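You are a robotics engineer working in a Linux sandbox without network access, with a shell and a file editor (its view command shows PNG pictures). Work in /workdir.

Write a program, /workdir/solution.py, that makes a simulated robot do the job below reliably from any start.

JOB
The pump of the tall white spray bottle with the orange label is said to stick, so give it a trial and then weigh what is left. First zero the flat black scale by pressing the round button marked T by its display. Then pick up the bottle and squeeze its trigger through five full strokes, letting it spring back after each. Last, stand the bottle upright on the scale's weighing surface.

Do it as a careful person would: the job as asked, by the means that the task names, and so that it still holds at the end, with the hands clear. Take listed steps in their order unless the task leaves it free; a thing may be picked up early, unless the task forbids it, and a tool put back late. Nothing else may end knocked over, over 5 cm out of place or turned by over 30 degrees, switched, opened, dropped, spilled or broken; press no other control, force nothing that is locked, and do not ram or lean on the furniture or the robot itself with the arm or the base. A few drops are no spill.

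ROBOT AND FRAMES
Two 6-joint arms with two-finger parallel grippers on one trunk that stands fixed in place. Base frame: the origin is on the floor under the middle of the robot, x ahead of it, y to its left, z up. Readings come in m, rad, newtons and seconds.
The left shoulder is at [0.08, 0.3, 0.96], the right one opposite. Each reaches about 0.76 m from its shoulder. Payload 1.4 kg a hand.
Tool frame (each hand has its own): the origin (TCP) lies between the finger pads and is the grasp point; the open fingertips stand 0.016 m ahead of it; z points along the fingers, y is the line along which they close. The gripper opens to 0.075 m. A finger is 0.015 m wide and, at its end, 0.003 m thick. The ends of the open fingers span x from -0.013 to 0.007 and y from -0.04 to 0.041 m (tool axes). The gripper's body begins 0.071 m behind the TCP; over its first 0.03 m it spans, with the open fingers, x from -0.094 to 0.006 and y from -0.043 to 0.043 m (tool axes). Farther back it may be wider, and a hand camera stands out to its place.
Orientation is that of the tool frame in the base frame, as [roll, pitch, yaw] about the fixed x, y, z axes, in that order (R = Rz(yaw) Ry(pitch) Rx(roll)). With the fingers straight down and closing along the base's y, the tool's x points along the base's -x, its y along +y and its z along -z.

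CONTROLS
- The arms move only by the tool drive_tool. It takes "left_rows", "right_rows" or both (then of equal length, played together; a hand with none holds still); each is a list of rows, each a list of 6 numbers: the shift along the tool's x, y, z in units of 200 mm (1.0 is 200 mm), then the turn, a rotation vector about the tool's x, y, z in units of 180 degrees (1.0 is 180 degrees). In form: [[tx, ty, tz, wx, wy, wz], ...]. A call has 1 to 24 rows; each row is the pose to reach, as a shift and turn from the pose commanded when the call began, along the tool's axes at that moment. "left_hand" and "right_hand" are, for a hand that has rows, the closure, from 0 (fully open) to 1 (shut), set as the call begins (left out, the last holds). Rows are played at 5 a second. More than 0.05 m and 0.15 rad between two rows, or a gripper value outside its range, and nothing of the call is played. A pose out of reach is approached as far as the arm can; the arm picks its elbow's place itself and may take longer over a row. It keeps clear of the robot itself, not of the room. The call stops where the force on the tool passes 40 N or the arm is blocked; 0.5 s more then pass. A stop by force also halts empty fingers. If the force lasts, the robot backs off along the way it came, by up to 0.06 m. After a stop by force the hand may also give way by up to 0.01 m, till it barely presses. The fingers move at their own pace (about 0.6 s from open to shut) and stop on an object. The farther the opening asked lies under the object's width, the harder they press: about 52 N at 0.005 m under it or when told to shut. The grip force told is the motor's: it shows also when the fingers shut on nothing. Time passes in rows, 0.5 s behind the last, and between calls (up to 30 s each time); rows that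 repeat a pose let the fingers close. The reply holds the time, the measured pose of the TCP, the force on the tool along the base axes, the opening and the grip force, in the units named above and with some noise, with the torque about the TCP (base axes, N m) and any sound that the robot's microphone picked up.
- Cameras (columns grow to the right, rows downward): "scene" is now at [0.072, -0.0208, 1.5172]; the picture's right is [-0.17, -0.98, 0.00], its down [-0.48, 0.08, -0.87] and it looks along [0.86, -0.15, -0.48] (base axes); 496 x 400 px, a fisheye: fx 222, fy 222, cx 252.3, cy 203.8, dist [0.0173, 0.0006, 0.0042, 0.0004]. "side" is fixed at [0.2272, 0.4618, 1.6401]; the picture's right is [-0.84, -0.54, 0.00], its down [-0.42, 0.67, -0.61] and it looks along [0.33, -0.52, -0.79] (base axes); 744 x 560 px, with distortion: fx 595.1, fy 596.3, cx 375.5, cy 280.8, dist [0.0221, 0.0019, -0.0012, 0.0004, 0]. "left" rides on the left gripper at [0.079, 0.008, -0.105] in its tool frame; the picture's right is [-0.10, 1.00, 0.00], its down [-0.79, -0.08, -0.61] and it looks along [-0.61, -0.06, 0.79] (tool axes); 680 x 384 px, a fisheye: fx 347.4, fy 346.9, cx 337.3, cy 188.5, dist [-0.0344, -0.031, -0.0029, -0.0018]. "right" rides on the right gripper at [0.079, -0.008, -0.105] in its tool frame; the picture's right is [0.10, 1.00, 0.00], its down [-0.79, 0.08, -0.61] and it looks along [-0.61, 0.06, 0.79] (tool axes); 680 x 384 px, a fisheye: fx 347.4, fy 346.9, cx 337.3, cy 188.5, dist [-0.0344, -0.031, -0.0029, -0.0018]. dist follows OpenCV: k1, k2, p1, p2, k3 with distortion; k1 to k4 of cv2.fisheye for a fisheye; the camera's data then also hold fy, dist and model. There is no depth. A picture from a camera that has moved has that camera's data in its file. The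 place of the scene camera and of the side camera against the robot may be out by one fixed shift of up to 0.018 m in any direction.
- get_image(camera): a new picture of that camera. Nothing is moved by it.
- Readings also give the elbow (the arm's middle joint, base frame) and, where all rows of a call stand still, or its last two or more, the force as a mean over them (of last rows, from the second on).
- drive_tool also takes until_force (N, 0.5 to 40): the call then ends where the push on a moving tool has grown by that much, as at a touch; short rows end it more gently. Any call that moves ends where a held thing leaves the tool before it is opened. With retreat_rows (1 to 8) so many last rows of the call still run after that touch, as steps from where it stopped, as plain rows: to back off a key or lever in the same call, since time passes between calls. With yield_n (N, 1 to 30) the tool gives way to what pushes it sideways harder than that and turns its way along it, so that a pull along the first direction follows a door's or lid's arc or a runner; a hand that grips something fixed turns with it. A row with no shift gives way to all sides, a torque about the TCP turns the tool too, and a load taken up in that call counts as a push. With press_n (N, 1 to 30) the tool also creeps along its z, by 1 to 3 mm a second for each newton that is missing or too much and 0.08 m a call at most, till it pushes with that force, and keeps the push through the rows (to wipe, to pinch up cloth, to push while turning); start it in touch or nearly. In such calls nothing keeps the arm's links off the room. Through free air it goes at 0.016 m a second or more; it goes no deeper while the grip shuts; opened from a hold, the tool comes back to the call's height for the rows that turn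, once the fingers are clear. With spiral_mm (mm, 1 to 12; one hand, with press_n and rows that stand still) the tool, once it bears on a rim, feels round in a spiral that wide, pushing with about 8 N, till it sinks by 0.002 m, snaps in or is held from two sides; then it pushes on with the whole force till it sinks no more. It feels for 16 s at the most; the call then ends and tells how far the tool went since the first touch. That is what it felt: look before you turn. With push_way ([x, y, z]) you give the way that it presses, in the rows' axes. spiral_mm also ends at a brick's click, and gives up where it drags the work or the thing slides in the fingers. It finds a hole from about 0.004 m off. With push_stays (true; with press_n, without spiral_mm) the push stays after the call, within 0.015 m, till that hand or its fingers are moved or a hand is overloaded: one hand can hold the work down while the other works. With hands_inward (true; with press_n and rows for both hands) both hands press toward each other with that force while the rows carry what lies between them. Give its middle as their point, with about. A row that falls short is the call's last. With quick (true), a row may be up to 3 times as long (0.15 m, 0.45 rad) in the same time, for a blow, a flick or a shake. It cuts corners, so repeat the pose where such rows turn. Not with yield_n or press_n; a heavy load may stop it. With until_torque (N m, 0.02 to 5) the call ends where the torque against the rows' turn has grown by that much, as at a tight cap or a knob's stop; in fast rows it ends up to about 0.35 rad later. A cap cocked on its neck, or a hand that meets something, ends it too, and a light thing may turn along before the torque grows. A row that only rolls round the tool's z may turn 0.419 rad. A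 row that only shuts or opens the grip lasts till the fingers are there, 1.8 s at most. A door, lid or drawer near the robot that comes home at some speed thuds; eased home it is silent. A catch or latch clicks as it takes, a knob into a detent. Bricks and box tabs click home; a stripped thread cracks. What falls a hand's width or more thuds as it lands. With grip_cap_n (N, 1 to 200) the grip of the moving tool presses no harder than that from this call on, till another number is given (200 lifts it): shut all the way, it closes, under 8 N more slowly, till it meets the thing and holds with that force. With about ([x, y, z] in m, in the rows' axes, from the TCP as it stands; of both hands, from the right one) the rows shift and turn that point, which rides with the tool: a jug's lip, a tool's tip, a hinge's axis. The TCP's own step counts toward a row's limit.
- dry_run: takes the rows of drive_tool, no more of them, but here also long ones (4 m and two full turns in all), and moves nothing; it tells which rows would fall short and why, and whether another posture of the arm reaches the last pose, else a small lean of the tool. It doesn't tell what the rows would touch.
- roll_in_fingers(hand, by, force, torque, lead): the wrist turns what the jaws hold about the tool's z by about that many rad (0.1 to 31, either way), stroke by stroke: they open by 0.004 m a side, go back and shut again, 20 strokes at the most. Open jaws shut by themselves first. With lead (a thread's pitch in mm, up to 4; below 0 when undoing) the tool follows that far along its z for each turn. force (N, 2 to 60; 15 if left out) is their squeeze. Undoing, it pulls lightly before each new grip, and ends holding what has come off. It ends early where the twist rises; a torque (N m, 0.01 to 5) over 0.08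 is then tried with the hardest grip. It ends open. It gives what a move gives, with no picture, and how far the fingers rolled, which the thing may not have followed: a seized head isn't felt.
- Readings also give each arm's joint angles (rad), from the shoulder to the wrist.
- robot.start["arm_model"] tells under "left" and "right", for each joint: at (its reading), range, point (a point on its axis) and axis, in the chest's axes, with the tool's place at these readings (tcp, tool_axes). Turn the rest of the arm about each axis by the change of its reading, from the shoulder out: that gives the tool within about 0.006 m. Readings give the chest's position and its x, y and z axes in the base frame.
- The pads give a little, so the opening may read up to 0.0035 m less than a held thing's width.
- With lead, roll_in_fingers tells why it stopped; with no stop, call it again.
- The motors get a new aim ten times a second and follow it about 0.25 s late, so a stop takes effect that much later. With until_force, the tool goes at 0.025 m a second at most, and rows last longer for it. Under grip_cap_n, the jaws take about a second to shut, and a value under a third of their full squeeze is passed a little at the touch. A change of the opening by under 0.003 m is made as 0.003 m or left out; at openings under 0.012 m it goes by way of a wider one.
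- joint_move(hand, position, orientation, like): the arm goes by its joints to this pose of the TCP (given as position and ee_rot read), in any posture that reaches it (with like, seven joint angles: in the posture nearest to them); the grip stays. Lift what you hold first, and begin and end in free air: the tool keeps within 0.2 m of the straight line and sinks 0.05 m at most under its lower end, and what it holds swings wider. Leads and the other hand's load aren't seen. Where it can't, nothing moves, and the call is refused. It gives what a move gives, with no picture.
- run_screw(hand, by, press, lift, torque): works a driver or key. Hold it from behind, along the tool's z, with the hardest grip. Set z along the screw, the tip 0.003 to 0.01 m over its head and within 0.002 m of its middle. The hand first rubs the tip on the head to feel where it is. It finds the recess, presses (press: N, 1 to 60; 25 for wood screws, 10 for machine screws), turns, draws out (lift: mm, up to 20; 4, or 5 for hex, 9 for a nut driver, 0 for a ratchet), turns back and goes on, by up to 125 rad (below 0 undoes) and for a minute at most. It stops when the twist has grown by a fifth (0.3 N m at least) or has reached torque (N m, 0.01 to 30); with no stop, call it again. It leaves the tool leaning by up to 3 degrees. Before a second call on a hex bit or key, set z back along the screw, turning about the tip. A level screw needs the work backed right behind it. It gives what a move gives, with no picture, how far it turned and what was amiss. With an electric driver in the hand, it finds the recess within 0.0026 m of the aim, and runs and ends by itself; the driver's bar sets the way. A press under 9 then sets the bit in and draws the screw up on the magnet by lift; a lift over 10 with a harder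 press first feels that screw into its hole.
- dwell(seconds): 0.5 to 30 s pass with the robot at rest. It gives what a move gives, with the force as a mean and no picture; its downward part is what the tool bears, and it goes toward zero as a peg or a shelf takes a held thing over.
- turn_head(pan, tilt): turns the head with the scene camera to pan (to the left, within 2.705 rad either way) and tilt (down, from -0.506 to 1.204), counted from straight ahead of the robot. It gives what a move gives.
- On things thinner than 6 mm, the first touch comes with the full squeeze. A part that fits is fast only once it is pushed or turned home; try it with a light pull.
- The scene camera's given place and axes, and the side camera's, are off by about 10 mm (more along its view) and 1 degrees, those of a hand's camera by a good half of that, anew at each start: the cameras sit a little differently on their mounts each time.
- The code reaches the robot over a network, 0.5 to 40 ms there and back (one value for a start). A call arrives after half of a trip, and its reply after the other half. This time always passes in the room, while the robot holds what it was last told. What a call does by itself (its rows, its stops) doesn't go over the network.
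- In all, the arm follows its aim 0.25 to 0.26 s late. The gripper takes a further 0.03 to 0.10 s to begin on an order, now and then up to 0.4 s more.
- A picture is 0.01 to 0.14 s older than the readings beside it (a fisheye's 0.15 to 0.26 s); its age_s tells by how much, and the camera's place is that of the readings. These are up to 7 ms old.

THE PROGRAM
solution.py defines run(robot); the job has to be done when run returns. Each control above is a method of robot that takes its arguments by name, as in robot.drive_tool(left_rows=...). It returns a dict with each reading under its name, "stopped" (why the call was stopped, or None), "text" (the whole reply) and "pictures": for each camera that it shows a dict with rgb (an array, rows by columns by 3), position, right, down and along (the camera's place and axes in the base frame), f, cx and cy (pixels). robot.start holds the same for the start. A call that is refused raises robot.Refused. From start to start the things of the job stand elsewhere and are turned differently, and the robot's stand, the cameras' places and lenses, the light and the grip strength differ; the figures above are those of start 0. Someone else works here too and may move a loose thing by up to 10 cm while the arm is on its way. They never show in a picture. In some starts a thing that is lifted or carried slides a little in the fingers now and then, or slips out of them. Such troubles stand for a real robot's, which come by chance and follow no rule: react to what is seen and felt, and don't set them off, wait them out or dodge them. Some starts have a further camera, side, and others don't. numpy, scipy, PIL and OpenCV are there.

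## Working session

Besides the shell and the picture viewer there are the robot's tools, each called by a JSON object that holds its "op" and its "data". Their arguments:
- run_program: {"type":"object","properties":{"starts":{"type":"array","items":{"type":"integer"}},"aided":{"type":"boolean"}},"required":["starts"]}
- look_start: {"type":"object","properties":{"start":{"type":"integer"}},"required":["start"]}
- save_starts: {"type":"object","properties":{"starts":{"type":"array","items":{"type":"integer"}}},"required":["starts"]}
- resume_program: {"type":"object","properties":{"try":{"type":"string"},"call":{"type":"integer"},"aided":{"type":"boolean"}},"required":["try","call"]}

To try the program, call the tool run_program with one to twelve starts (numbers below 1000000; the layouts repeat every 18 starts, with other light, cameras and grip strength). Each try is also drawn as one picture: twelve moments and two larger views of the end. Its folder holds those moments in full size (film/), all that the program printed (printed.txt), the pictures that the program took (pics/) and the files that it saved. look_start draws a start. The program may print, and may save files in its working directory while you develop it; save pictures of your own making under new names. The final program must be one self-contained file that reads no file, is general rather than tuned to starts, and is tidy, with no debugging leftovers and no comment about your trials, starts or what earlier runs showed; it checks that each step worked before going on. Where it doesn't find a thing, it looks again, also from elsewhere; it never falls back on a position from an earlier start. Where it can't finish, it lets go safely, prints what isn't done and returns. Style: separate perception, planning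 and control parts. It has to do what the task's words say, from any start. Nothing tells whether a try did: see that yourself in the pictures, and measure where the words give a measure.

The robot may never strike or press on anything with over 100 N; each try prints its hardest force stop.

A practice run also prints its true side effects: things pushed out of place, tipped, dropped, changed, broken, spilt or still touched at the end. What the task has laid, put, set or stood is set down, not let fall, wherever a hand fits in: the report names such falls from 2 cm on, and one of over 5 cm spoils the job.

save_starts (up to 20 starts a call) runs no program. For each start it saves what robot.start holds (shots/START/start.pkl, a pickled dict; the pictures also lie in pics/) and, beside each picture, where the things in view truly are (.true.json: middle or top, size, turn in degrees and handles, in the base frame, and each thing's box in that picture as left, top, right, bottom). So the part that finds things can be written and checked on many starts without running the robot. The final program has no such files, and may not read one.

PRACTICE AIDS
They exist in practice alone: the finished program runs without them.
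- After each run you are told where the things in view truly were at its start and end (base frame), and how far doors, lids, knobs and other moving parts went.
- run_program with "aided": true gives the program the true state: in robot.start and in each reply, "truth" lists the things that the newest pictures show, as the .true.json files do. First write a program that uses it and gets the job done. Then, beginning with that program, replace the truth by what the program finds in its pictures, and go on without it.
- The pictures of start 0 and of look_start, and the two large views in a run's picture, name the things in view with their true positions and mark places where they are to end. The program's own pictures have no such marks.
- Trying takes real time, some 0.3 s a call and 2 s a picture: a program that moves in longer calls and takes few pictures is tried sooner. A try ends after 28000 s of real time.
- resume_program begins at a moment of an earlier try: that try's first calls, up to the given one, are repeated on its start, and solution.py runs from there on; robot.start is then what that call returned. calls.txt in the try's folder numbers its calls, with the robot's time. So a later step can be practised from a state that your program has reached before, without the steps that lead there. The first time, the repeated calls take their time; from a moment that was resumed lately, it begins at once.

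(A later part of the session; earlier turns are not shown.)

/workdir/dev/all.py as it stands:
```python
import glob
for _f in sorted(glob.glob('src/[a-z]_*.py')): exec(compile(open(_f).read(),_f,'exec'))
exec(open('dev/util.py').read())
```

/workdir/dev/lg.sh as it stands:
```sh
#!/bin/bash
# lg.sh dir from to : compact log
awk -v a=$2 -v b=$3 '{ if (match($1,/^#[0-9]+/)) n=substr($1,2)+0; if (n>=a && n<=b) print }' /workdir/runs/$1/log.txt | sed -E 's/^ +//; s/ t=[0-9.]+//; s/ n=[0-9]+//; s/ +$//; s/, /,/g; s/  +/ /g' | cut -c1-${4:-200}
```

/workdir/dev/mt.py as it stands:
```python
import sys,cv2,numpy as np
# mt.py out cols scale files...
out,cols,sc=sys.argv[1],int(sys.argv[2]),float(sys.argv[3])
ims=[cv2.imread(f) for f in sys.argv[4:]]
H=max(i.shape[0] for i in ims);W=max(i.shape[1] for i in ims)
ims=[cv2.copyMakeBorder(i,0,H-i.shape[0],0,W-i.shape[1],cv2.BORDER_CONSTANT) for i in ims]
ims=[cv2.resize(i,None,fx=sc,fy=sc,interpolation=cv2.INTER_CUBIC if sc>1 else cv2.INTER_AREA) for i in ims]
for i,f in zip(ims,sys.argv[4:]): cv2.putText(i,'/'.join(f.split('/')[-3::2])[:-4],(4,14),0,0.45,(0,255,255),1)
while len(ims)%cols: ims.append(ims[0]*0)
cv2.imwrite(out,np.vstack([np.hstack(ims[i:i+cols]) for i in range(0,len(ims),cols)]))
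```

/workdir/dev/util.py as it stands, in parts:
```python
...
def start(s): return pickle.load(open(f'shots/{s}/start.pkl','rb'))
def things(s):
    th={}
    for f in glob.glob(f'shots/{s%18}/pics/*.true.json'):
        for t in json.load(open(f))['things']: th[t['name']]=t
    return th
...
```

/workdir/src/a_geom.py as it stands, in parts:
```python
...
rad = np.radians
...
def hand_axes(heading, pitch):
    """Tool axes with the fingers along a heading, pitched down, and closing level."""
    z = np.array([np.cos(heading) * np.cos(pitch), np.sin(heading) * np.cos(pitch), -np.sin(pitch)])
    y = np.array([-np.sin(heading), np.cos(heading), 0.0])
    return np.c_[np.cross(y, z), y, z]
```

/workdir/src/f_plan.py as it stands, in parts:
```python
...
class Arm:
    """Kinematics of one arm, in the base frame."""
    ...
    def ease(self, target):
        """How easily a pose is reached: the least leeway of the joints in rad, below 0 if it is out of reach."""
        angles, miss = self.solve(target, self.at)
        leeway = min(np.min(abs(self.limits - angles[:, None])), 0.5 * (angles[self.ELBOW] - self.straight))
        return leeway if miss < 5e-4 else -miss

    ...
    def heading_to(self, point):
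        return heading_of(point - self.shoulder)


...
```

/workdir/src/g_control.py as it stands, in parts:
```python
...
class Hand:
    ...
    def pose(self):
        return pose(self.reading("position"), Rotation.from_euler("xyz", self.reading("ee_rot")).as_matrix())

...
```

{"op": "run_program", "data": {"starts": [0,4,7,8,13], "aided": true}}

```text
start 0: the program ran to its end; ended at 381 s after 284 calls; force stops 0; side effects: none; picture: runs/009_start0/film.png
truly, at the start (base frame, m): parts scale tare button middle [0.579, 0.045, 0.879], slid to -0.0 (shut 0.0, open 0.002); spray bottle middle [0.587, -0.079, 0.995], turned 82.0 degrees; spray bottle trigger middle [0.582, -0.116, 1.085], turned to -0.0 degrees (shut 0.0, open 20.0); parts scale pan top [0.683, 0.1, 0.878], turned -90.0 degrees; big nut middle [0.6, 0.48, 0.864], turned -50.0 degrees; parts scale middle [0.665, 0.1, 0.869], turned -90.0 degrees; long bolt middle [0.641, 0.531, 0.865], turned 20.0 degrees; big nut middle [0.692, 0.505, 0.864], turned -70.0 degrees; big nut middle [0.71, 0.485, 0.864], turned -90.0 degrees; long bolt middle [0.697, 0.568, 0.865], turned -138.0 degrees; right workbench drawer middle [0.779, -0.369, 0.735], slid to 0.0 (shut 0.0, open 0.544); wire brush middle [0.806, 0.27, 0.88], turned -88.0 degrees; long bolt middle [0.748, 0.518, 0.865], turned -98.0 degrees; left workbench drawer middle [0.779, 0.369, 0.735], slid to 0.0 (shut 0.0, open 0.544); vice jaw middle [0.535, 0.7, 0.93], slid to 0.0 (shut 0.0, open 0.08); cross screwdriver middle [0.825, -0.38, 0.875], turned 98.0 degrees
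truly, at the end (base frame, m): parts scale tare button middle [0.579, 0.045, 0.879], slid to -0.0 (shut 0.0, open 0.002); spray bottle middle [0.651, 0.1, 1.013], turned 160.0 degrees; spray bottle trigger middle [0.686, 0.088, 1.103], turned to -0.0 degrees (shut 0.0, open 20.0); parts scale pan top [0.683, 0.1, 0.878], turned -90.0 degrees; big nut middle [0.6, 0.48, 0.864], turned -50.0 degrees; long bolt middle [0.641, 0.531, 0.865], turned 20.0 degrees; parts scale middle [0.665, 0.1, 0.869], turned -90.0 degrees
truly, parts that move: parts scale tare button slides from 0 (shut) to 2 (open) mm: -0 at the start, -0 to 1.9 on the way, -0 at the end; spray bottle trigger turns from 0 (shut) to 20 (open) degrees: -0 at the start, -0 to 20 on the way, -0 at the end; right workbench drawer slides from 0 (shut) to 544 (open) mm: 0 at the start, 0 to 0 on the way, 0 at the end; left workbench drawer slides from 0 (shut) to 544 (open) mm: 0 at the start, 0 to 0 on the way, 0 at the end; vice jaw slides from 0 (shut) to 80 (open) mm: 0 at the start, 0 to 0 on the way, 0 at the end; vice screw bar turns from 0 (shut) to 200 (open) degrees: 0 at the start, 0 to 0 on the way, 0 at the end; bracket bolt turns from 0 (shut) to 200 (open) degrees: 0 at the start, 0 to 0 on the way, 0 at the end; started nail slides from 0 (shut) to 24 (open) mm: 0 at the start, 0 to 0 on the way, 0 at the end
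Setback: the left arm was stopped: stopped in row 3 (left hand): the held thing left the tool; the commanded pose is now the measured one
Setback: the left arm was stopped: stopped in row 4 (left hand): the held thing left the tool; the commanded pose is now the measured one
Done.
calls 284 t=381 cpu=64

start 4: the program ran to its end; ended at 416 s after 247 calls; force stops 0; side effects: spray tipped; spray on the floor; picture: runs/009_start4/film.png
truly, at the start (base frame, m): parts scale tare button middle [0.529, 0.045, 0.879], slid to -0.0 (shut 0.0, open 0.002); spray bottle middle [0.566, -0.223, 0.995], turned 33.0 degrees; spray bottle trigger middle [0.535, -0.243, 1.085], turned to -0.0 degrees (shut 0.0, open 20.0); parts scale pan top [0.633, 0.1, 0.878], turned -90.0 degrees; big nut middle [0.55, 0.48, 0.864], turned -50.0 degrees; parts scale middle [0.615, 0.1, 0.869], turned -90.0 degrees; long bolt middle [0.591, 0.531, 0.865], turned 20.0 degrees; big nut middle [0.642, 0.505, 0.864], turned -70.0 degrees; big nut middle [0.66, 0.485, 0.864], turned -90.0 degrees; wire brush middle [0.756, 0.27, 0.88], turned -88.0 degrees; left workbench drawer middle [0.729, 0.369, 0.735], slid to 0.0 (shut 0.0, open 0.544); long bolt middle [0.647, 0.568, 0.865], turned -138.0 degrees; right workbench drawer middle [0.729, -0.369, 0.735], slid to 0.0 (shut 0.0, open 0.544); long bolt middle [0.698, 0.518, 0.865], turned -98.0 degrees; cross screwdriver middle [0.775, -0.38, 0.875], turned 98.0 degrees; hammer middle [0.798, -0.09, 0.876], turned -93.0 degrees
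truly, at the end (base frame, m): parts scale tare button middle [0.529, 0.045, 0.879], slid to -0.0 (shut 0.0, open 0.002); spray bottle middle [-0.035, -0.513, 0.027], turned 79.0 degrees; spray bottle trigger middle [-0.13, -0.532, 0.025], turned to -0.0 degrees (shut 0.0, open 20.0); parts scale pan top [0.633, 0.1, 0.878], turned -90.0 degrees; big nut middle [0.55, 0.48, 0.864], turned -50.0 degrees; long bolt middle [0.591, 0.531, 0.865], turned 20.0 degrees; parts scale middle [0.615, 0.1, 0.869], turned -90.0 degrees; big nut middle [0.642, 0.505, 0.864], turned -70.0 degrees; big nut middle [0.66, 0.485, 0.864], turned -90.0 degrees; vice screw bar middle [0.41, 0.7, 0.906], turned to 0.0 degrees (shut 0.0, open 200.0); vice jaw middle [0.485, 0.7, 0.93], slid to 0.0 (shut 0.0, open 0.08)
truly, parts that move: parts scale tare button slides from 0 (shut) to 2 (open) mm: -0 at the start, -0 to 2 on the way, -0 at the end; spray bottle trigger turns from 0 (shut) to 20 (open) degrees: -0 at the start, -0 to -0 on the way, -0 at the end; left workbench drawer slides from 0 (shut) to 544 (open) mm: 0 at the start, 0 to 0 on the way, 0 at the end; right workbench drawer slides from 0 (shut) to 544 (open) mm: 0 at the start, 0 to 0 on the way, 0 at the end; vice screw bar turns from 0 (shut) to 200 (open) degrees: 0 at the start, 0 to 0 on the way, 0 at the end; vice jaw slides from 0 (shut) to 80 (open) mm: 0 at the start, 0 to 0 on the way, 0 at the end; bracket bolt turns from 0 (shut) to 200 (open) degrees: 0 at the start, 0 to 0 on the way, 0 at the end; started nail slides from 0 (shut) to 24 (open) mm: 0 at the start, 0 to 0 on the way, 0 at the end
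Setback: the button did not click
Setback: the bottle has slid in the fingers
Setback: the bottle has slid in the fingers
Setback: the bottle has slid in the fingers
Setback: a pose is out of the left arm's reach
Setback: the scale or the bottle was not found
Setback: the scale or the bottle was not found
Setback: the scale or the bottle was not found
Not done: 5 strokes of the trigger, standing the bottle on the scale
calls 247 t=416 cpu=126

start 7: the program ran to its end; ended at 494 s after 355 calls; force stops 0; side effects: none; picture: runs/009_start7/film.png
truly, at the start (base frame, m): parts scale tare button middle [0.579, -0.005, 0.879], slid to -0.0 (shut 0.0, open 0.002); spray bottle middle [0.643, -0.144, 0.995], turned 175.0 degrees; spray bottle trigger middle [0.68, -0.148, 1.085], turned to -0.0 degrees (shut 0.0, open 20.0); parts scale pan top [0.683, 0.05, 0.878], turned -90.0 degrees; big nut middle [0.6, 0.43, 0.864], turned -50.0 degrees; long bolt middle [0.641, 0.481, 0.865], turned 20.0 degrees; big nut middle [0.692, 0.455, 0.864], turned -70.0 degrees; big nut middle [0.71, 0.435, 0.864], turned -90.0 degrees; vice screw bar middle [0.46, 0.65, 0.906], turned to 0.0 degrees (shut 0.0, open 200.0); parts scale middle [0.665, 0.05, 0.869], turned -90.0 degrees; long bolt middle [0.697, 0.518, 0.865], turned -138.0 degrees; vice jaw middle [0.535, 0.65, 0.93], slid to 0.0 (shut 0.0, open 0.08); long bolt middle [0.748, 0.468, 0.865], turned -98.0 degrees; left workbench drawer middle [0.779, 0.319, 0.735], slid to 0.0 (shut 0.0, open 0.544); right workbench drawer middle [0.779, -0.419, 0.735], slid to 0.0 (shut 0.0, open 0.544); wire brush middle [0.806, 0.22, 0.88], turned -88.0 degrees
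truly, at the end (base frame, m): parts scale tare button middle [0.579, -0.005, 0.879], slid to -0.0 (shut 0.0, open 0.002); spray bottle middle [0.689, 0.053, 1.013], turned 161.0 degrees; spray bottle trigger middle [0.724, 0.041, 1.103], turned to -0.0 degrees (shut 0.0, open 20.0); parts scale pan top [0.683, 0.05, 0.878], turned -90.0 degrees; big nut middle [0.6, 0.43, 0.864], turned -50.0 degrees; long bolt middle [0.641, 0.481, 0.865], turned 20.0 degrees; vice jaw middle [0.535, 0.65, 0.93], slid to 0.0 (shut 0.0, open 0.08); big nut middle [0.692, 0.455, 0.864], turned -70.0 degrees
truly, parts that move: parts scale tare button slides from 0 (shut) to 2 (open) mm: -0 at the start, -0 to 2 on the way, -0 at the end; spray bottle trigger turns from 0 (shut) to 20 (open) degrees: -0 at the start, -0 to 20 on the way, -0 at the end; vice screw bar turns from 0 (shut) to 200 (open) degrees: 0 at the start, 0 to 0 on the way, 0 at the end; vice jaw slides from 0 (shut) to 80 (open) mm: 0 at the start, 0 to 0 on the way, 0 at the end; left workbench drawer slides from 0 (shut) to 544 (open) mm: 0 at the start, 0 to 0 on the way, 0 at the end; right workbench drawer slides from 0 (shut) to 544 (open) mm: 0 at the start, 0 to 0 on the way, 0 at the end; bracket bolt turns from 0 (shut) to 200 (open) degrees: 0 at the start, 0 to 0 on the way, 0 at the end; started nail slides from 0 (shut) to 24 (open) mm: 0 at the start, 0 to 0 on the way, 0 at the end
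Setback: a pose is out of the left arm's reach
Setback: the bottle is not where it was expected
Setback: a pose is out of the left arm's reach
Setback: a pose is out of the left arm's reach
Setback: the bottle is not where it was expected
Not done: standing the bottle on the scale
calls 355 t=494 cpu=76

start 8: the program ran to its end; ended at 254 s after 180 calls; force stops 0; side effects: none; picture: runs/009_start8/film.png
truly, at the start (base frame, m): parts scale tare button middle [0.579, 0.045, 0.879], slid to -0.0 (shut 0.0, open 0.002); spray bottle middle [0.655, -0.229, 0.995], turned -19.0 degrees; spray bottle trigger middle [0.62, -0.218, 1.085], turned to -0.0 degrees (shut 0.0, open 20.0); parts scale pan top [0.683, 0.1, 0.878], turned -90.0 degrees; big nut middle [0.6, 0.48, 0.864], turned -50.0 degrees; long bolt middle [0.641, 0.531, 0.865], turned 20.0 degrees; parts scale middle [0.665, 0.1, 0.869], turned -90.0 degrees; big nut middle [0.692, 0.505, 0.864], turned -70.0 degrees; big nut middle [0.71, 0.485, 0.864], turned -90.0 degrees; vice screw bar middle [0.46, 0.7, 0.906], turned to 0.0 degrees (shut 0.0, open 200.0); long bolt middle [0.697, 0.568, 0.865], turned -138.0 degrees; long bolt middle [0.748, 0.518, 0.865], turned -98.0 degrees; wire brush middle [0.806, 0.27, 0.88], turned -88.0 degrees; left workbench drawer middle [0.779, 0.369, 0.735], slid to 0.0 (shut 0.0, open 0.544); right workbench drawer middle [0.779, -0.369, 0.735], slid to 0.0 (shut 0.0, open 0.544); vice jaw middle [0.535, 0.7, 0.93], slid to 0.0 (shut 0.0, open 0.08)
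truly, at the end (base frame, m): parts scale tare button middle [0.579, 0.045, 0.879], slid to -0.0 (shut 0.0, open 0.002); spray bottle middle [0.685, 0.101, 1.013], turned 160.0 degrees; spray bottle trigger middle [0.719, 0.089, 1.103], turned to -0.0 degrees (shut 0.0, open 20.0); parts scale pan top [0.683, 0.1, 0.878], turned -90.0 degrees; big nut middle [0.6, 0.48, 0.864], turned -50.0 degrees; long bolt middle [0.641, 0.531, 0.865], turned 20.0 degrees; parts scale middle [0.665, 0.1, 0.869], turned -90.0 degrees; vice screw bar middle [0.46, 0.7, 0.906], turned to 0.0 degrees (shut 0.0, open 200.0)
truly, parts that move: parts scale tare button slides from 0 (shut) to 2 (open) mm: -0 at the start, -0 to 2 on the way, -0 at the end; spray bottle trigger turns from 0 (shut) to 20 (open) degrees: -0 at the start, -0 to 20 on the way, -0 at the end; vice screw bar turns from 0 (shut) to 200 (open) degrees: 0 at the start, 0 to 0 on the way, 0 at the end; left workbench drawer slides from 0 (shut) to 544 (open) mm: 0 at the start, 0 to 0 on the way, 0 at the end; right workbench drawer slides from 0 (shut) to 544 (open) mm: 0 at the start, 0 to 0 on the way, 0 at the end; vice jaw slides from 0 (shut) to 80 (open) mm: 0 at the start, 0 to 0 on the way, 0 at the end; bracket bolt turns from 0 (shut) to 200 (open) degrees: 0 at the start, 0 to 0 on the way, 0 at the end; started screw turns from 0 (shut) to 1656 (open) degrees: 0 at the start, 0 to 0 on the way, 0 at the end
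Done.
calls 180 t=254 cpu=43

start 13: the program ran to its end; ended at 206 s after 107 calls; force stops 0; side effects: none; picture: runs/009_start13/film.png
truly, at the start (base frame, m): parts scale tare button middle [0.579, 0.045, 0.879], slid to -0.0 (shut 0.0, open 0.002); spray bottle middle [0.568, -0.063, 0.995], turned -64.0 degrees; spray bottle trigger middle [0.552, -0.03, 1.085], turned to -0.0 degrees (shut 0.0, open 20.0); parts scale pan top [0.683, 0.1, 0.878], turned -90.0 degrees; long bolt middle [0.641, 0.531, 0.865], turned 20.0 degrees; parts scale middle [0.665, 0.1, 0.869], turned -90.0 degrees; big nut middle [0.692, 0.505, 0.864], turned -70.0 degrees; long bolt middle [0.697, 0.568, 0.865], turned -138.0 degrees; long bolt middle [0.748, 0.518, 0.865], turned -98.0 degrees; wire brush middle [0.806, 0.27, 0.88], turned -88.0 degrees; right workbench drawer middle [0.779, -0.369, 0.735], slid to 0.0 (shut 0.0, open 0.544); left workbench drawer middle [0.779, 0.369, 0.735], slid to 0.0 (shut 0.0, open 0.544); vice jaw middle [0.535, 0.7, 0.93], slid to 0.0 (shut 0.0, open 0.08); cross screwdriver middle [0.825, -0.38, 0.875], turned 98.0 degrees
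truly, at the end (base frame, m): parts scale tare button middle [0.579, 0.045, 0.879], slid to -0.0 (shut 0.0, open 0.002); spray bottle middle [0.568, -0.063, 0.995], turned -64.0 degrees; spray bottle trigger middle [0.552, -0.03, 1.085], turned to -0.0 degrees (shut 0.0, open 20.0); parts scale pan top [0.683, 0.1, 0.878], turned -90.0 degrees; big nut middle [0.6, 0.48, 0.864], turned -50.0 degrees; long bolt middle [0.641, 0.531, 0.865], turned 20.0 degrees; parts scale middle [0.665, 0.1, 0.869], turned -90.0 degrees
truly, parts that move: parts scale tare button slides from 0 (shut) to 2 (open) mm: -0 at the start, -0 to -0 on the way, -0 at the end; spray bottle trigger turns from 0 (shut) to 20 (open) degrees: -0 at the start, -0 to -0 on the way, -0 at the end; right workbench drawer slides from 0 (shut) to 544 (open) mm: 0 at the start, 0 to 0 on the way, 0 at the end; left workbench drawer slides from 0 (shut) to 544 (open) mm: 0 at the start, 0 to 0 on the way, 0 at the end; vice jaw slides from 0 (shut) to 80 (open) mm: 0 at the start, 0 to 0 on the way, 0 at the end; vice screw bar turns from 0 (shut) to 200 (open) degrees: 0 at the start, 0 to 0 on the way, 0 at the end; bracket bolt turns from 0 (shut) to 200 (open) degrees: 0 at the start, 0 to 0 on the way, 0 at the end; started nail slides from 0 (shut) to 24 (open) mm: 0 at the start, 0 to 0 on the way, 0 at the end
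Setback: the scale is not where it was expected
Setback: the scale is not where it was expected
Setback: the scale is not where it was expected
Setback: the scale is not where it was expected
Setback: the scale is not where it was expected
Setback: the scale is not where it was expected
Setback: the scale is not where it was expected
Setback: the scale is not where it was expected
Not done: zeroing the scale, 5 strokes of the trigger, standing the bottle on the scale
calls 107 t=206 cpu=52
```

```bash
cd /workdir
cat > dev/lk.sh <<'P'
#!/bin/bash
# lk.sh dir from to [regex] : key lines only
/workdir/dev/lg.sh $1 $2 $3 170 | grep -E "${4:-PLAN|SETB|held|freeing|stopped|press|STROKE|off|on pan|thud}" | sed -E 's/: stopped in row.*//; s/stopped in row.*/STOP/; s/SEE //; s/TRUE /T/'
P
chmod +x dev/lk.sh; dev/lg.sh 009_start4 8 30 130 | grep -v scene; echo; dev/lk.sh 009_start4 31 150
```

```text
#8 SEE bottle m=0.37 s=310 [572 -221 1037] up[1 0] h[-147] TRUE [566 -223] y-147 t0 f0
#8 press left[-30 50]
#9 r p=[334 -299 1058] e=[4 1 8][0 -1 -0] Fz=2 o=75.0
#10 l p=[473 78 937] e=[-1 2 2][-0 -1 1] Fz=-2 o=0.0
#11 SEE scale m=0.82 s=1116 [533 37 884] up[-2 -0] h[-1]
#11 mark 1.052392
#12 l p=[526 38 929] e=[-1 -1 1][-0 0 -0] Fz=-2 o=0.0
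#13 SEE scale m=0.83 s=1436 [534 39 883] up[-2 -1] h[-1]
#13 mark 1.2088742
#14 l p=[528 39 915] e=[0 -3 5][-0 -0 -0] Fz=2 o=0.0
#15 l p=[528 41 909] e=[-0 -0 -1][0 -0 -0] Fz=1 o=0.0
#16 SEE scale m=0.78 s=1485 [534 40 883] up[-2 -1] h[-1]
#16 mark 1.0396724
#17 l p=[529 41 902] e=[1 -2 1][0 -0 -0] Fz=3 o=0.0
#18 l p=[530 42 901] e=[1 -1 0][0 -0 -0] Fz=3 o=0.0 heard: click
#19 l p=[529 42 898] e=[0 -1 1][-1 -0 -0] Fz=5 o=0.0 L-3.0
#20 l p=[528 42 898] e=[-0 -1 -0][-1 -0 -0] Fz=8 o=0.0 L-6.0
#21 l p=[528 42 896] e=[-1 -1 -2][-1 0 -0] Fz=13 o=0.0 L-10.0
#22 l p=[526 43 893] e=[-3 -0 -4][-1 1 -0] Fz=16 o=0.0 L-16.0
#23 l p=[522 44 884] e=[-6 1 -14][-0 2 -0] Fz=24 o=0.0 L-25.0
#24 l p=[530 42 900] e=[1 -2 2][-1 -0 -0] Fz=4 o=0.0
#25 l p=[492 64 964] e=[-2 1 -18][1 2 0] Fz=-2 o=0.0
#25 SETBACK the button did not click
#26 l p=[424 103 1057] e=[-0 1 2][-0 0 0] Fz=-3 o=0.0
#27 l p=[328 300 1057] e=[-2 0 7][0 -0 0] Fz=2 o=74.6
#30 r p=[359 -257 1043] e=[-4 -3 -6][0 1 -1] Fz=-1 o=75.0

#31 press left[-30 50]
#51 PLAN left 0.70 grasp[90 0 0] place[555 -130 838][-42] stand[-82]
#65 held [1 -4 197][1 -0 0] T[566 -223] y-147 t0 f0
#74 held [3 -0 215][-16 -5 -2] T[561 -206] y-167 t15 f4
#74 SETBACK the bottle has slid in the fingers
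#78 freeing [-13 -2 196][-20 -4 -4] T[553 -208] y-165 t5 f-1
#82 freeing [7 7 199][1 -5 -0] T[555 -210] y-166 t6 f-1
#85 freeing [6 -1 198][-1 1 0] T[555 -205] y-167 t4 f-1
#96 PLAN left 0.68 grasp[90 0 0] place[555 -105 838][-40] stand[-80]
#110 held [1 -3 199][0 0 -1] T[554 -194] y-170 t0 f0
#119 held [0 -4 198][1 1 -1] T[553 -196] y-171 t1 f30
#122 held [2 -15 215][-11 -5 -1] T[577 -115] y-96 t7 f7
#122 SETBACK the bottle has slid in the fingers
#128 freeing [-0 -6 209][-9 -4 -2] T[547 -193] y-171 t0 f0
#133 freeing [-1 -5 193][0 0 -0] T[547 -193] y-171 t0 f0
#136 freeing [-1 -6 197][-2 1 -0] T[547 -193] y-171 t0 f0
#143 PLAN left 0.71 grasp[90 0 0] place[555 -105 838][-40] stand[-80]
```

```bash
cd /workdir && dev/lg.sh 009_start4 156 182 140 | grep -v scene; echo ==0; dev/lk.sh 009_start0 1 300 'PLAN|SETB|held|stopped|on pan|off'; echo ==7;  dev/lk.sh 009_start7 1 400 'PLAN|SETB|stopped|on pan|off|STROKE'
```

```text
#156 l p=[544 -194 1067] e=[-1 0 0][0 -0 -0] Fz=-1 o=50.0
#157 SEE bottle m=0.31 s=246 [546 -198 1067] up[-3 1] h[-167] TRUE [547 -193] y-171 t0 f0
#157 tcp in bottle [1 -4 201][3 -1 -1]
#158 l p=[545 -195 1067] e=[0 -0 0][0 -0 -0] Fz=0 o=32.5
#159 SEE bottle m=0.36 s=230 [546 -200 1070] up[-4 2] h[-169] TRUE [547 -193] y-171 t0 f0
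#159 held [0 -5 197][2 1 -1] TRUE [547 -193] y-171 t0 f0
#160 l p=[546 -195 1069] e=[1 -1 2][0 -0 -0] Fz=-4 o=32.5 L4.0
#161 l p=[546 -196 1070] e=[1 -1 3][0 -0 -0] Fz=-3 o=32.5 L5.5
#162 l p=[546 -196 1071] e=[2 -1 3][0 -0 0] Fz=-7 o=32.5 L7.0
#163 l p=[547 -196 1072] e=[2 -1 5][-0 -1 0] Fz=-8 o=32.5 L8.5
#164 l p=[548 -196 1077] e=[3 -1 10][-1 -2 0] Fz=-10 o=32.5 L10.0
#165 l p=[544 -194 1112] e=[-1 1 10][-1 -1 -0] Fz=-6 o=34.2 L10.0
#166 l p=[543 -195 1110] e=[-2 -0 8][-1 -0 -0] Fz=-8 o=34.2 L10.0
#167 l p=[544 -194 1105] e=[-1 0 3][-0 0 -0] Fz=-6 o=34.2 L10.0
#168 SEE bottle m=0.32 s=211 [548 -195 1089] up[-5 -1] h[177] TRUE [552 -179] y174 t12 f14
#168 held [3 -1 216][-12 -2 -2] TRUE [552 -179] y174 t12 f14
#168 SETBACK the bottle has slid in the fingers
#169 l p=[545 -196 1088] e=[1 -2 -2][0 -1 0] Fz=-5 o=34.0 L7.3
#170 l p=[546 -197 1082] e=[3 -2 0][0 -1 0] Fz=2 o=33.7 L-2.0
#171 l p=[547 -197 1084] e=[0 0 1][-0 -0 0] Fz=2 o=43.7 L-2.0 left hand out of reach,approached as far as the arm can: row 1 (row 1: the arm
#172 SEE bottle m=0.33 s=294 [551 -200 1069] up[-2 -6] h[176] TRUE [552 -183] y174 t9 f-2
#172 freeing [4 -5 214][-13 -9 -2] TRUE [552 -183] y174 t9 f-2
#172 SETBACK a pose is out of the left arm's reach
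#173 l p=[530 -81 1040] e=[3 -2 -37][-1 -0 1] Fz=-0 o=43.9
#174 l p=[296 292 1004] e=[-34 -8 -46][-4 2 -1] Fz=-3 o=74.8 heard: thud,thud,thud
#177 l p=[328 303 1049] e=[-2 3 -1][0 -0 0] Fz=-4 o=74.8
#178 r p=[404 -431 1042] e=[-4 3 -6][1 1 1] Fz=-2 o=75.0
#179 SEE bottle m=0.09 s=77 [547 -532 1032] up[1 1] h[137] TRUE [-35 -513] y-101 t91 f-865
#179 SEE bottle m=0.15 s=94 [505 -525 1005] up[1 1] h[-33] TRUE [-35 -513] y-101 t91 f-865
#180 r p=[671 -430 1060] e=[2 -5 12][-0 -2 -1] Fz=-4 o=75.0
#181 SEE bottle m=0.08 s=64 [845 -430 1064] up[0 1] h[-0] TRUE [-35 -513] y-101 t91 f-865
#181 SEE bottle m=0.11 s=50 [910 -419 964] up[0 2] h[-1] TRUE [-35 -513] y-101 t91 f-865
#182 r p=[308 -399 1042] e=[2 1 -6][0 1 0] Fz=2 o=75.0
==0
#27 PLAN right 0.78 grasp[90 0 0] place[615 -85 857][-36] stand[-36]
#44 held [0 0 198][2 1 1] T[587 -79] y-98 t0 f0
#51 held [0 1 198][2 1 1] T[589 -78] y-98 t1 f29
#54 held [-0 -2 197][1 1 0] T[619 -71] y-39 t5 f30
#78 PLAN left 0.95 grasp[0 0 0] place[615 -80 859][-35] standNone
#96 held [-3 -1 249][-0 -2 1] T[606 -68] y-40 t0 f0
#103 l p=[599 -55 1253] e=[-12 7 123][-10 -16 0] Fz=0 o=0.0 L11.5 STOP
#103 SETBACK the left arm was stopped
#109 PLAN left 0.93 grasp[0 0 0] place[615 -80 857][-35] standNone
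#125 held [-5 -1 247][-0 2 0] T[614 -74] y-42 t0 f0
#131 l p=[606 -58 1255] e=[-13 9 161][-12 -22 0] Fz=-0 o=0.0 L11.5 STOP
#131 SETBACK the left arm was stopped
#137 PLAN left 0.92 grasp[0 0 0] place[625 -85 857][-35] standNone
#157 held [-4 -1 245][1 3 1] T[623 -77] y-43 t0 f0
#166 held [-4 -1 245][0 4 1] T[619 -77] y-44 t1 f35
#168 held [-4 -1 245][-1 4 0] T[619 -72] y-39 t3 f54
#217 held [-5 -1 246][-1 3 -0] T[686 110] y-23 t2 f48
#219 off [-8 10 36][2 1 -3]
#221 held [-5 -1 246][-0 3 -0] T[686 109] y-20 t1 f35
#222 off [-7 6 21][-0 1 0]
#224 held [-6 -1 247][-1 2 -0] T[684 101] y-20 t1 f35
#225 off [-5 -4 21][-0 1 0]
#238 on pan [-45 2 -1][2 157]
#238 PLAN left 0.93 grasp[0 0 0] place[615 -95 862][-36] standNone
#253 held [-4 -1 249][-1 -0 -0] T[685 98] y-19 t0 f18
#261 held [-4 -0 250][-1 0 -0] T[684 100] y-19 t1 f53
#264 held [-3 -0 250][-2 1 -0] T[629 97] y-15 t2 f55
#266 off [-25 -12 43][2 1 5]
#269 held [-3 -1 250][-1 1 -0] T[652 100] y-20 t1 f33
#270 off [-1 -4 19][-0 0 0]
#283 on pan [-11 -0 0][2 158]
==7
#28 PLAN right 0.76 grasp[0 0 0] place[615 -105 854][-37] stand[-27]
#62 PLAN left 0.91 grasp[0 0 0] place[615 -110 857][-37] standNone
#84 SETBACK a pose is out of the left arm's reach
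#95 PLAN left 0.90 grasp[0 0 0] place[615 -115 855][-38] standNone
#125 SETBACK the bottle is not where it was expected
#137 PLAN left 0.89 grasp[0 0 0] place[620 -110 854][-37] standNone
#159 SETBACK a pose is out of the left arm's reach
#169 PLAN left 0.88 grasp[0 0 0] place[625 -110 854][-37] standNone
#194 SETBACK a pose is out of the left arm's reach
#205 PLAN left 0.91 grasp[0 0 0] place[615 -105 855][-37] standNone
#247 STROKE 1 0.046 True
#250 SETBACK the bottle is not where it was expected
#262 PLAN left 0.74 grasp[0 0 -10] place[635 -100 855][-36] standNone
#306 STROKE 2 0.047 True
#312 STROKE 3 0.052 True
#319 STROKE 4 0.0452 True
#325 STROKE 5 0.0475 True
#339 off [20 -10 36][-5 -2 0]
#343 off [10 9 28][4 -5 0]
#348 off [-0 -2 18][-1 1 -1]
```

```bash
cd /workdir && dev/lg.sh 009_start7 60 84 120; dev/lg.sh 009_start7 118 125 120;  dev/lg.sh 009_start7 236 250 120; dev/lg.sh 009_start7 350 360 120; echo; dev/lg.sh 009_start0 232 238 120;  dev/lg.sh 009_start0 264 270 120 | grep SEE; dev/lg.sh 009_start13 6 12 120; rm -f v/a.png; python3 dev/mt.py v/a.png 3 0.5 runs/009_start13/fit_011_scale.jpg runs/009_start0/fit_236_bottle.jpg runs/009_start0/fit_238_scale.jpg runs/009_start0/fit_270_scale.jpg runs/009_start7/fit_125_bottle.jpg runs/009_start7/fit_250_bottle.jpg
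```

```text
#60 SEE scenescale m=0.80 s=232 [579 16 874] up[-0 0] h[-0]
#60 SEE scenebottle m=0.36 s=111 [605 -113 1057] up[-0 -0] h[-27] TRUE [618 -135] y-27 t0 f0
#61 r p=[414 -183 1065] e=[-2 -3 -2][-0 0 -1] Fz=-2 o=74.7
#62 SEE bottle m=0.46 s=523 [607 -125 1099] up[-5 -3] h[-26] TRUE [618 -135] y-27 t0 f0
#62 PLAN left 0.91 grasp[0 0 0] place[615 -110 857][-37] standNone
#63 r p=[334 -296 1058] e=[4 4 7][-0 -1 1] Fz=2 o=74.7
#64 l p=[446 14 1067] e=[-1 3 -0][0 0 0] Fz=-3 o=75.0
#65 SEE bottle m=0.45 s=323 [612 -133 1037] up[3 1] h[-29] TRUE [618 -135] y-27 t0 f0
#66 l p=[505 -73 1096] e=[1 -1 6][-0 -0 -0] Fz=2 o=75.0
#67 SEE bottle m=0.46 s=175 [621 -135 1040] up[2 -1] h[-30] TRUE [618 -135] y-27 t0 f0
#68 l p=[568 -107 1089] e=[-3 -2 -2][0 0 0] Fz=-2 o=75.0
#69 l p=[571 -106 1091] e=[-0 -0 -0][0 -0 0] Fz=-1 o=75.0
#70 SEE bottle m=0.41 s=246 [627 -130 1045] up[2 -1] h[-28] TRUE [618 -135] y-27 t0 f0
#71 l p=[605 -119 1095] e=[-1 0 0][-0 -0 -1] Fz=-2 o=75.0
#72 SEE bottle m=0.43 s=305 [627 -128 1048] up[3 -2] h[-28] TRUE [618 -135] y-27 t0 f0
#73 l p=[625 -128 1099] e=[0 -0 2][-0 -0 1] Fz=-3 o=75.0
#74 SEE bottle m=0.40 s=336 [628 -128 1049] up[2 -2] h[-29] TRUE [618 -135] y-27 t0 f0
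#74 tcp in bottle [-4 -1 249][-1 1 -0]
#75 l p=[626 -128 1098] e=[1 -0 -0][-0 0 -0] Fz=-0 o=24.0
#76 SEE bottle m=0.42 s=240 [625 -127 1048] up[4 -2] h[-30] TRUE [617 -136] y-26 t0 f0
#76 held [-3 -1 250][-2 -1 1] TRUE [617 -136] y-26 t0 f0
#77 l p=[627 -128 1100] e=[1 0 2][-0 0 0] Fz=-6 o=24.0 L4.0
#78 l p=[627 -128 1101] e=[1 0 3][-0 0 0] Fz=-8 o=24.0 L5.5
#79 l p=[626 -128 1103] e=[1 0 4][-0 0 -0] Fz=-6 o=24.0 L7.0
#80 l p=[627 -127 1104] e=[1 1 5][-0 -0 -0] Fz=-6 o=24.0 L8.5
#81 l p=[627 -129 1112] e=[1 -1 14][-2 -2 0] Fz=-11 o=24.0 L10.0
#82 l p=[625 -126 1151] e=[-1 3 18][-1 -2 -0] Fz=-10 o=23.8 L10.0
#83 l p=[626 -127 1138] e=[0 1 5][-0 -1 0] Fz=-6 o=23.8 L10.0
#84 SEE bottle m=0.41 s=236 [627 -127 1082] up[2 -3] h[-30] TRUE [619 -132] y-26 t1 f28
#84 held [-4 1 256][-2 -0 -1] TRUE [619 -132] y-26 t1 f28
#84 SETBACK a pose is out of the left arm's reach
#118 SEE bottle m=0.39 s=227 [628 -127 1078] up[4 -2] h[-29] TRUE [620 -132] y-25 t2 f22
#118 held [-3 -1 250][-2 -1 1] TRUE [620 -132] y-25 t2 f22
#119 l p=[628 -131 1136] e=[-3 -0 -29][1 2 -0] Fz=-7 o=23.8 L8.5
#120 l p=[623 -127 1132] e=[-8 4 -32][2 3 -0] Fz=-9 o=23.8 L8.5
#121 l p=[623 -125 1128] e=[-8 6 -36][1 1 -0] Fz=-10 o=23.8 L8.5
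#122 l p=[620 -124 1158] e=[-11 7 -6][1 1 -0] Fz=-2 o=23.8 L8.5
#123 SEE bottle m=0.38 s=227 [621 -123 1105] up[2 -2] h[-40] TRUE [614 -128] y-37 t3 f49
#123 held [-3 -1 253][-1 0 1] TRUE [614 -128] y-37 t3 f49
#124 r p=[549 -231 1084] e=[-4 -5 -0][-0 0 -1] Fz=-1 o=74.7
#125 SEE bottle m=0.09 s=75 [613 -119 1126] up[1 -2] h[-45] TRUE [615 -128] y-37 t3 f49
#125 SEE bottle m=0.10 s=96 [583 -142 1125] up[1 -1] h[-41] TRUE [615 -128] y-37 t3 f49
#125 SETBACK the bottle is not where it was expected
#236 r p=[573 -186 1103] e=[0 -1 1][0 0 0] Fz=0 o=74.7
#237 SEE bottle m=0.47 s=509 [597 -130 1114] up[-5 -2] h[-37] TRUE [626 -127] y-39 t3 f30
#238 r p=[593 -157 1111] e=[-2 1 2][-0 -1 1] Fz=1 o=74.7
#239 r p=[596 -158 1109] e=[2 1 1][0 -0 -0] Fz=1 o=74.7
#240 r p=[597 -159 1106] e=[2 -0 -2][-0 0 -0] Fz=-0 o=74.7
#241 r p=[597 -159 1106] e=[2 0 -2][-0 0 -0] Fz=0 o=74.7
#242 SEE bottle m=0.40 s=488 [598 -132 1116] up[-5 -2] h[-36] TRUE [626 -127] y-39 t3 f30
#243 r p=[602 -145 1118] e=[-6 -0 4][-0 -1 0] Fz=-0 o=74.7
#244 r p=[608 -145 1111] e=[0 -0 -3][0 0 -0] Fz=-1 o=74.7
#245 r p=[608 -144 1114] e=[1 0 -0][0 -0 -0] Fz=-1 o=74.7
#246 SEE bottle m=0.33 s=446 [599 -132 1114] up[-5 -2] h[-37] TRUE [626 -127] y-39 t3 f31
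#246 tcp in bottle [15 -4 200][-1 -0 0]
#247 r p=[608 -142 1111] e=[-1 2 -3][1 2 0] Fz=1 o=46.0 heard: click
#247 STROKE 1 0.046 True
#248 r p=[611 -146 1111] e=[3 -4 0][-1 -1 -1] Fz=-0 o=75.0
#250 SEE bottle m=0.12 s=157 [604 -133 1114] up[-5 -3] h[-36] TRUE [638 -136] y-39 t6 f29
#250 SEE bottle m=0.13 s=172 [605 -132 1114] up[-5 0] h[-39] TRUE [638 -136] y-39 t6 f29
#250 SETBACK the bottle is not where it was expected
#350 l p=[689 60 1117] e=[0 1 -1][-0 -0 0] Fz=3 o=23.8 L-2.0
#351 l p=[687 61 1099] e=[-2 1 -18][1 3 -0] Fz=0 o=74.7 L-2.0
#352 l p=[687 61 1099] e=[-0 0 -0][-0 0 -0] Fz=0 o=74.7 L-2.0
#353 l p=[577 104 1088] e=[2 -1 -10][1 1 -0] Fz=0 o=74.7
#354 l p=[330 299 1048] e=[-0 -1 -2][0 -1 0] Fz=-2 o=74.7
#355 r p=[330 -298 1050] e=[1 1 -0][-0 1 1] Fz=4 o=74.5

#232 r p=[329 -294 1043] e=[-1 7 -7][0 1 1] Fz=2 o=74.6
#234 SEE scenescale m=0.48 s=128 [752 147 875] up[-0 0] h[-180]
#234 SEE scenebottle m=0.40 s=124 [703 97 1061] up[0 1] h[-22] TRUE [685 99] y-20 t0 f18
#235 l p=[510 160 1065] e=[-3 3 -7][0 1 0] Fz=-3 o=74.6
#236 SEE bottle m=0.26 s=203 [691 100 1057] up[-1 1] h[-24] TRUE [685 99] y-20 t0 f18
#237 l p=[475 170 1073] e=[1 0 1][-0 -0 -0] Fz=-0 o=74.6
#238 SEE bottle m=0.38 s=338 [684 104 1056] up[3 1] h[-22] TRUE [685 99] y-20 t0 f18
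#238 SEE scale m=0.55 s=187 [733 157 859] up[2 -1] h[-179]
#238 on pan [-45 2 -1][2 157]
#238 PLAN left 0.93 grasp[0 0 0] place[615 -95 862][-36] standNone
#264 SEE bottle m=0.41 s=234 [639 98 1106] up[5 -0] h[-16] TRUE [629 97] y-15 t2 f55
#266 SEE bottle m=0.50 s=387 [620 103 1134] up[0 -5] h[-13] TRUE [629 97] y-15 t2 f55
#266 SEE scale m=0.55 s=310 [750 185 899] up[-1 -3] h[-178]
#269 SEE bottle m=0.41 s=243 [662 104 1082] up[4 2] h[-21] TRUE [652 100] y-20 t1 f33
#270 SEE bottle m=0.53 s=478 [644 112 1111] up[-1 -3] h[-18] TRUE [652 100] y-20 t1 f33
#270 SEE scale m=0.60 s=287 [750 184 900] up[-1 -3] h[-178]
#6 SEE scenescale m=0.82 s=208 [577 73 872] up[-0 0] h[-0]
#6 SEE scenebottle m=0.51 s=177 [565 -40 1053] up[0 -0] h[115] TRUE [568 -63] y116 t0 f0
#7 r p=[385 -138 1059] e=[-4 -4 -4][-0 1 -1] Fz=-2 o=74.9
#8 SEE bottle m=0.51 s=556 [570 -59 1053] up[-1 3] h[116] TRUE [568 -63] y116 t0 f0
#8 press left[-55 40]
#9 r p=[337 -299 1054] e=[7 1 4][-0 -1 1] Fz=4 o=74.9
#10 l p=[540 122 948] e=[-2 1 2][-0 -1 1] Fz=-0 o=0.0
#11 SEE scale m=0.43 s=549 [570 38 879] up[-1 -0] h[-0]
#11 mark 0.16969824
#12 l p=[565 44 922] e=[0 -0 -0][0 0 -1] Fz=-1 o=0.0
```

View /workdir/v/a.png

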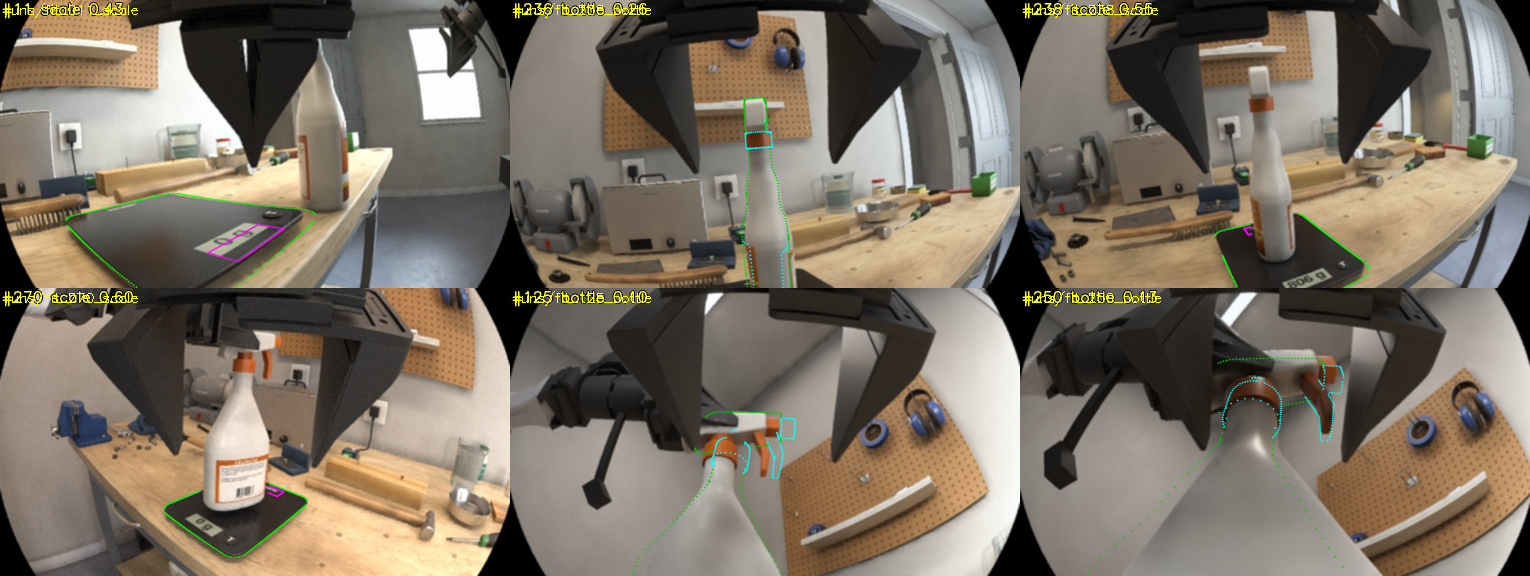

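```bash
cd /workdir && for s in 0 7 8; do echo == $s; grep -E 'STROKE|trigger|tcp in|SEE bottle' runs/009_start$s/log.txt | grep -B2 -A1 STROKE | grep -v '^--' | sed -E 's/SEE bottle //; s/ s=[0-9]+//; s/tcp in bottle/tcp/' | cut -c1-90 | paste -sd' ' | sed -E 's/(STROKE)/\n\1/g; s/ +/ /g' | cut -c1-230; done; grep -h mark runs/009*/log.txt | awk '{printf "%.2f ",$3}'; dev/lg.sh 009_start7 344 349 120
```

```text
== 0
#181 m=0.34 [610 -76 1124] up[-1 -1] h[-37] TRUE [619 -72] y-39 t3 f53 #181 tcp [13 -4 199][-1 -0 0] #182 
STROKE 1 0.0515 True #185 m=0.32 [609 -76 1123] up[-1 -1] h[-38] TRUE [619 -72] y-40 t3 f51 #185 tcp [16 -3 201] #185 trigger [0] 0.67 #189 
STROKE 2 0.0482 True #192 m=0.32 [610 -77 1124] up[-1 -1] h[-39] TRUE [620 -73] y-40 t3 f52 #192 tcp [15 -6 194] #192 trigger [0] 0.64 #195 
STROKE 3 0.0521 True #198 m=0.33 [609 -78 1124] up[-1 -1] h[-39] TRUE [618 -74] y-40 t3 f51 #198 tcp [16 -3 201] #198 trigger [0] 0.73 #203 
STROKE 4 0.0521 True #206 m=0.35 [608 -80 1121] up[-2 -2] h[-37] TRUE [618 -75] y-40 t3 f49 #206 tcp [17 -5 203] #206 trigger [0] 0.75 #209 
STROKE 5 0.0515 True #212 m=0.34 [608 -82 1119] up[-2 -2] h[-38] TRUE [617 -76] y-41 t3 f48
== 7
#246 m=0.33 [599 -132 1114] up[-5 -2] h[-37] TRUE [626 -127] y-39 t3 f31 #246 tcp [15 -4 200][-1 -0 0] #247 
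STROKE 1 0.046 True #250 m=0.12 [604 -133 1114] up[-5 -3] h[-36] TRUE [638 -136] y-39 t6 f29 #305 m=0.35 [613 -121 1144] up[-5 1] h[-32] TRUE [639 -119] y-34 t1 f63 #305 tcp [14 -4 199][0 -0 -1] #306 
STROKE 2 0.047 True #309 m=0.22 [617 -121 1144] up[-8 -0] h[-34] TRUE [648 -125] y-34 t4 f61 #309 tcp [13 -5 195] #309 trigger [-1] 0.65 #312 
STROKE 3 0.052 True #315 m=0.36 [615 -125 1143] up[-10 3] h[-33] TRUE [645 -127] y-34 t4 f60 #315 tcp [17 -3 200] #315 trigger [0] 0.71 #319 
STROKE 4 0.0452 True #322 m=0.34 [615 -126 1146] up[-10 4] h[-33] TRUE [647 -129] y-34 t5 f61 #322 tcp [14 -7 193] #322 trigger [0] 0.64 #325 
STROKE 5 0.0475 True #328 m=0.34 [617 -127 1148] up[-11 5] h[-33] TRUE [649 -130] y-34 t7 f61
== 8
#133 m=0.36 [643 -82 1118] up[0 1] h[-32] TRUE [646 -82] y-34 t1 f59 #133 tcp [14 -5 197][0 0 0] #134 
STROKE 1 0.0463 True #137 m=0.35 [645 -82 1118] up[-1 2] h[-32] TRUE [649 -83] y-33 t3 f57 #137 tcp [16 -5 195] #137 trigger [-1] 0.62 #139 
STROKE 2 0.0479 True #142 m=0.35 [646 -83 1116] up[-1 3] h[-32] TRUE [651 -84] y-33 t4 f55 #142 tcp [13 -5 196] #142 trigger [0] 0.67 #143 
STROKE 3 0.0455 True #146 m=0.35 [646 -82 1117] up[-2 3] h[-32] TRUE [652 -85] y-33 t4 f55 #146 tcp [13 -5 196] #146 trigger [0] 0.69 #148 
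STROKE 4 0.0487 True #151 m=0.36 [647 -83 1116] up[-2 3] h[-32] TRUE [654 -86] y-33 t5 f54 #151 tcp [14 -5 198] #151 trigger [0] 0.71 #152 
STROKE 5 0.0482 True #155 m=0.36 [647 -83 1115] up[-2 4] h[-32] TRUE [653 -87] y-33 t5 f53
1.01 0.82 0.62 0.17 0.23 0.23 0.29 0.25 0.16 0.15 0.26 1.05 1.21 1.04 0.98 1.21 1.09 0.05 0.90 0.84 1.13 1.16 1.05 #344 l p=[685 58 1154] e=[-8 -0 18][0 -2 0] Fz=-9 o=24.0 L7.4
#345 l p=[693 59 1129] e=[0 1 -7][1 1 0] Fz=-10 o=24.0 L7.4
#346 l p=[694 58 1136] e=[1 0 0][-0 -0 -0] Fz=-9 o=23.8 L7.4
#347 SEE bottle m=0.42 s=248 [699 56 1085] up[2 -0] h[-23] TRUE [689 50] y-20 t0 f33
#347 held [-8 -0 251][-1 5 0] TRUE [689 50] y-20 t0 f33
#348 SEE bottle m=0.50 s=386 [681 63 1132] up[-3 -4] h[-20] TRUE [689 50] y-20 t0 f33
#348 SEE scale m=0.80 s=646 [591 24 906] up[-4 -4] h[1]
#348 off [-0 -2 18][-1 1 -1]
#349 l p=[693 58 1123] e=[4 -1 -3][-0 1 -0] Fz=-5 o=23.8 L7.4
```

```bash
cd /workdir && cat > dev/t11.py <<'P'
exec(open('dev/all.py').read())
st=start(7); L,R=[Arm(st['arm_model'][h],pose(st['chest position'])) for h in('left','right')]
print(L.limits.round(2).T, L.straight, np.linalg.norm(np.diff(L.points,axis=0),axis=1))
for xy in((.636,-.125),(.615,-.11),(.59,-.09),(.66,-.12),(.64,-.09),(.733,.05)):
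  o=''
  for z in (0,.035,.065):
    for p in (0,-10,-20):
        T=pose((*xy,1.11+z),hand_axes(L.heading_to(np.r_[xy,0]),rad(p))); o+=f' {L.ease(T):6.2f}'
    o+=' |'
  print(xy,o)
for s in range(18): print(s,things(s)['parts scale']['centre'][:2],things(s)['spray bottle']['centre'][:2],end='; ')
P
python3 dev/t11.py
```

```text
[[-2.58 -1.54  0.03 -1.54  0.03 -2.06]
 [ 3.02  2.06  3.05  1.54  3.11  2.06]] 0.24050440952972085 [0.046 0.264 0.252 0.084 0.053]
(0.636, -0.125)    0.29   0.40   0.44 |   0.16   0.33   0.39 |  -0.01   0.24   0.34 |
(0.615, -0.11)    0.42   0.50   0.54 |   0.34   0.45   0.50 |   0.24   0.39   0.46 |
(0.59, -0.09)    0.54   0.61   0.55 |   0.48   0.57   0.61 |   0.40   0.51   0.57 |
(0.66, -0.12)    0.15   0.31   0.35 |  -0.01   0.22   0.30 |  -0.02   0.04   0.23 |
(0.64, -0.09)    0.38   0.47   0.51 |   0.29   0.41   0.47 |   0.16   0.35   0.42 |
(0.733, 0.05)    0.27   0.39   0.43 |   0.13   0.32   0.38 |  -0.12   0.23   0.32 |
0 [0.665, 0.1] [0.587, -0.079]; 1 [0.665, 0.1] [0.634, -0.199]; 2 [0.615, 0.1] [0.611, -0.135]; 3 [0.665, 0.15] [0.614, -0.205]; 4 [0.615, 0.1] [0.566, -0.223]; 5 [0.615, 0.15] [0.642, -0.155]; 6 [0.615, 0.05] [0.643, -0.188]; 7 [0.665, 0.05] [0.643, -0.144]; 8 [0.665, 0.1] [0.655, -0.229]; 9 [0.665, 0.15] [0.591, -0.103]; 10 [0.665, 0.05] [0.644, -0.172]; 11 [0.615, 0.1] [0.556, -0.068]; 12 [0.715, 0.1] [0.697, -0.187]; 13 [0.665, 0.1] [0.568, -0.063]; 14 [0.615, 0.05] [0.554, -0.284]; 15 [0.665, 0.05] [0.59, -0.225]; 16 [0.665, 0.15] [0.572, -0.087]; 17 [0.715, 0.1] [0.725, -0.04]; 
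```

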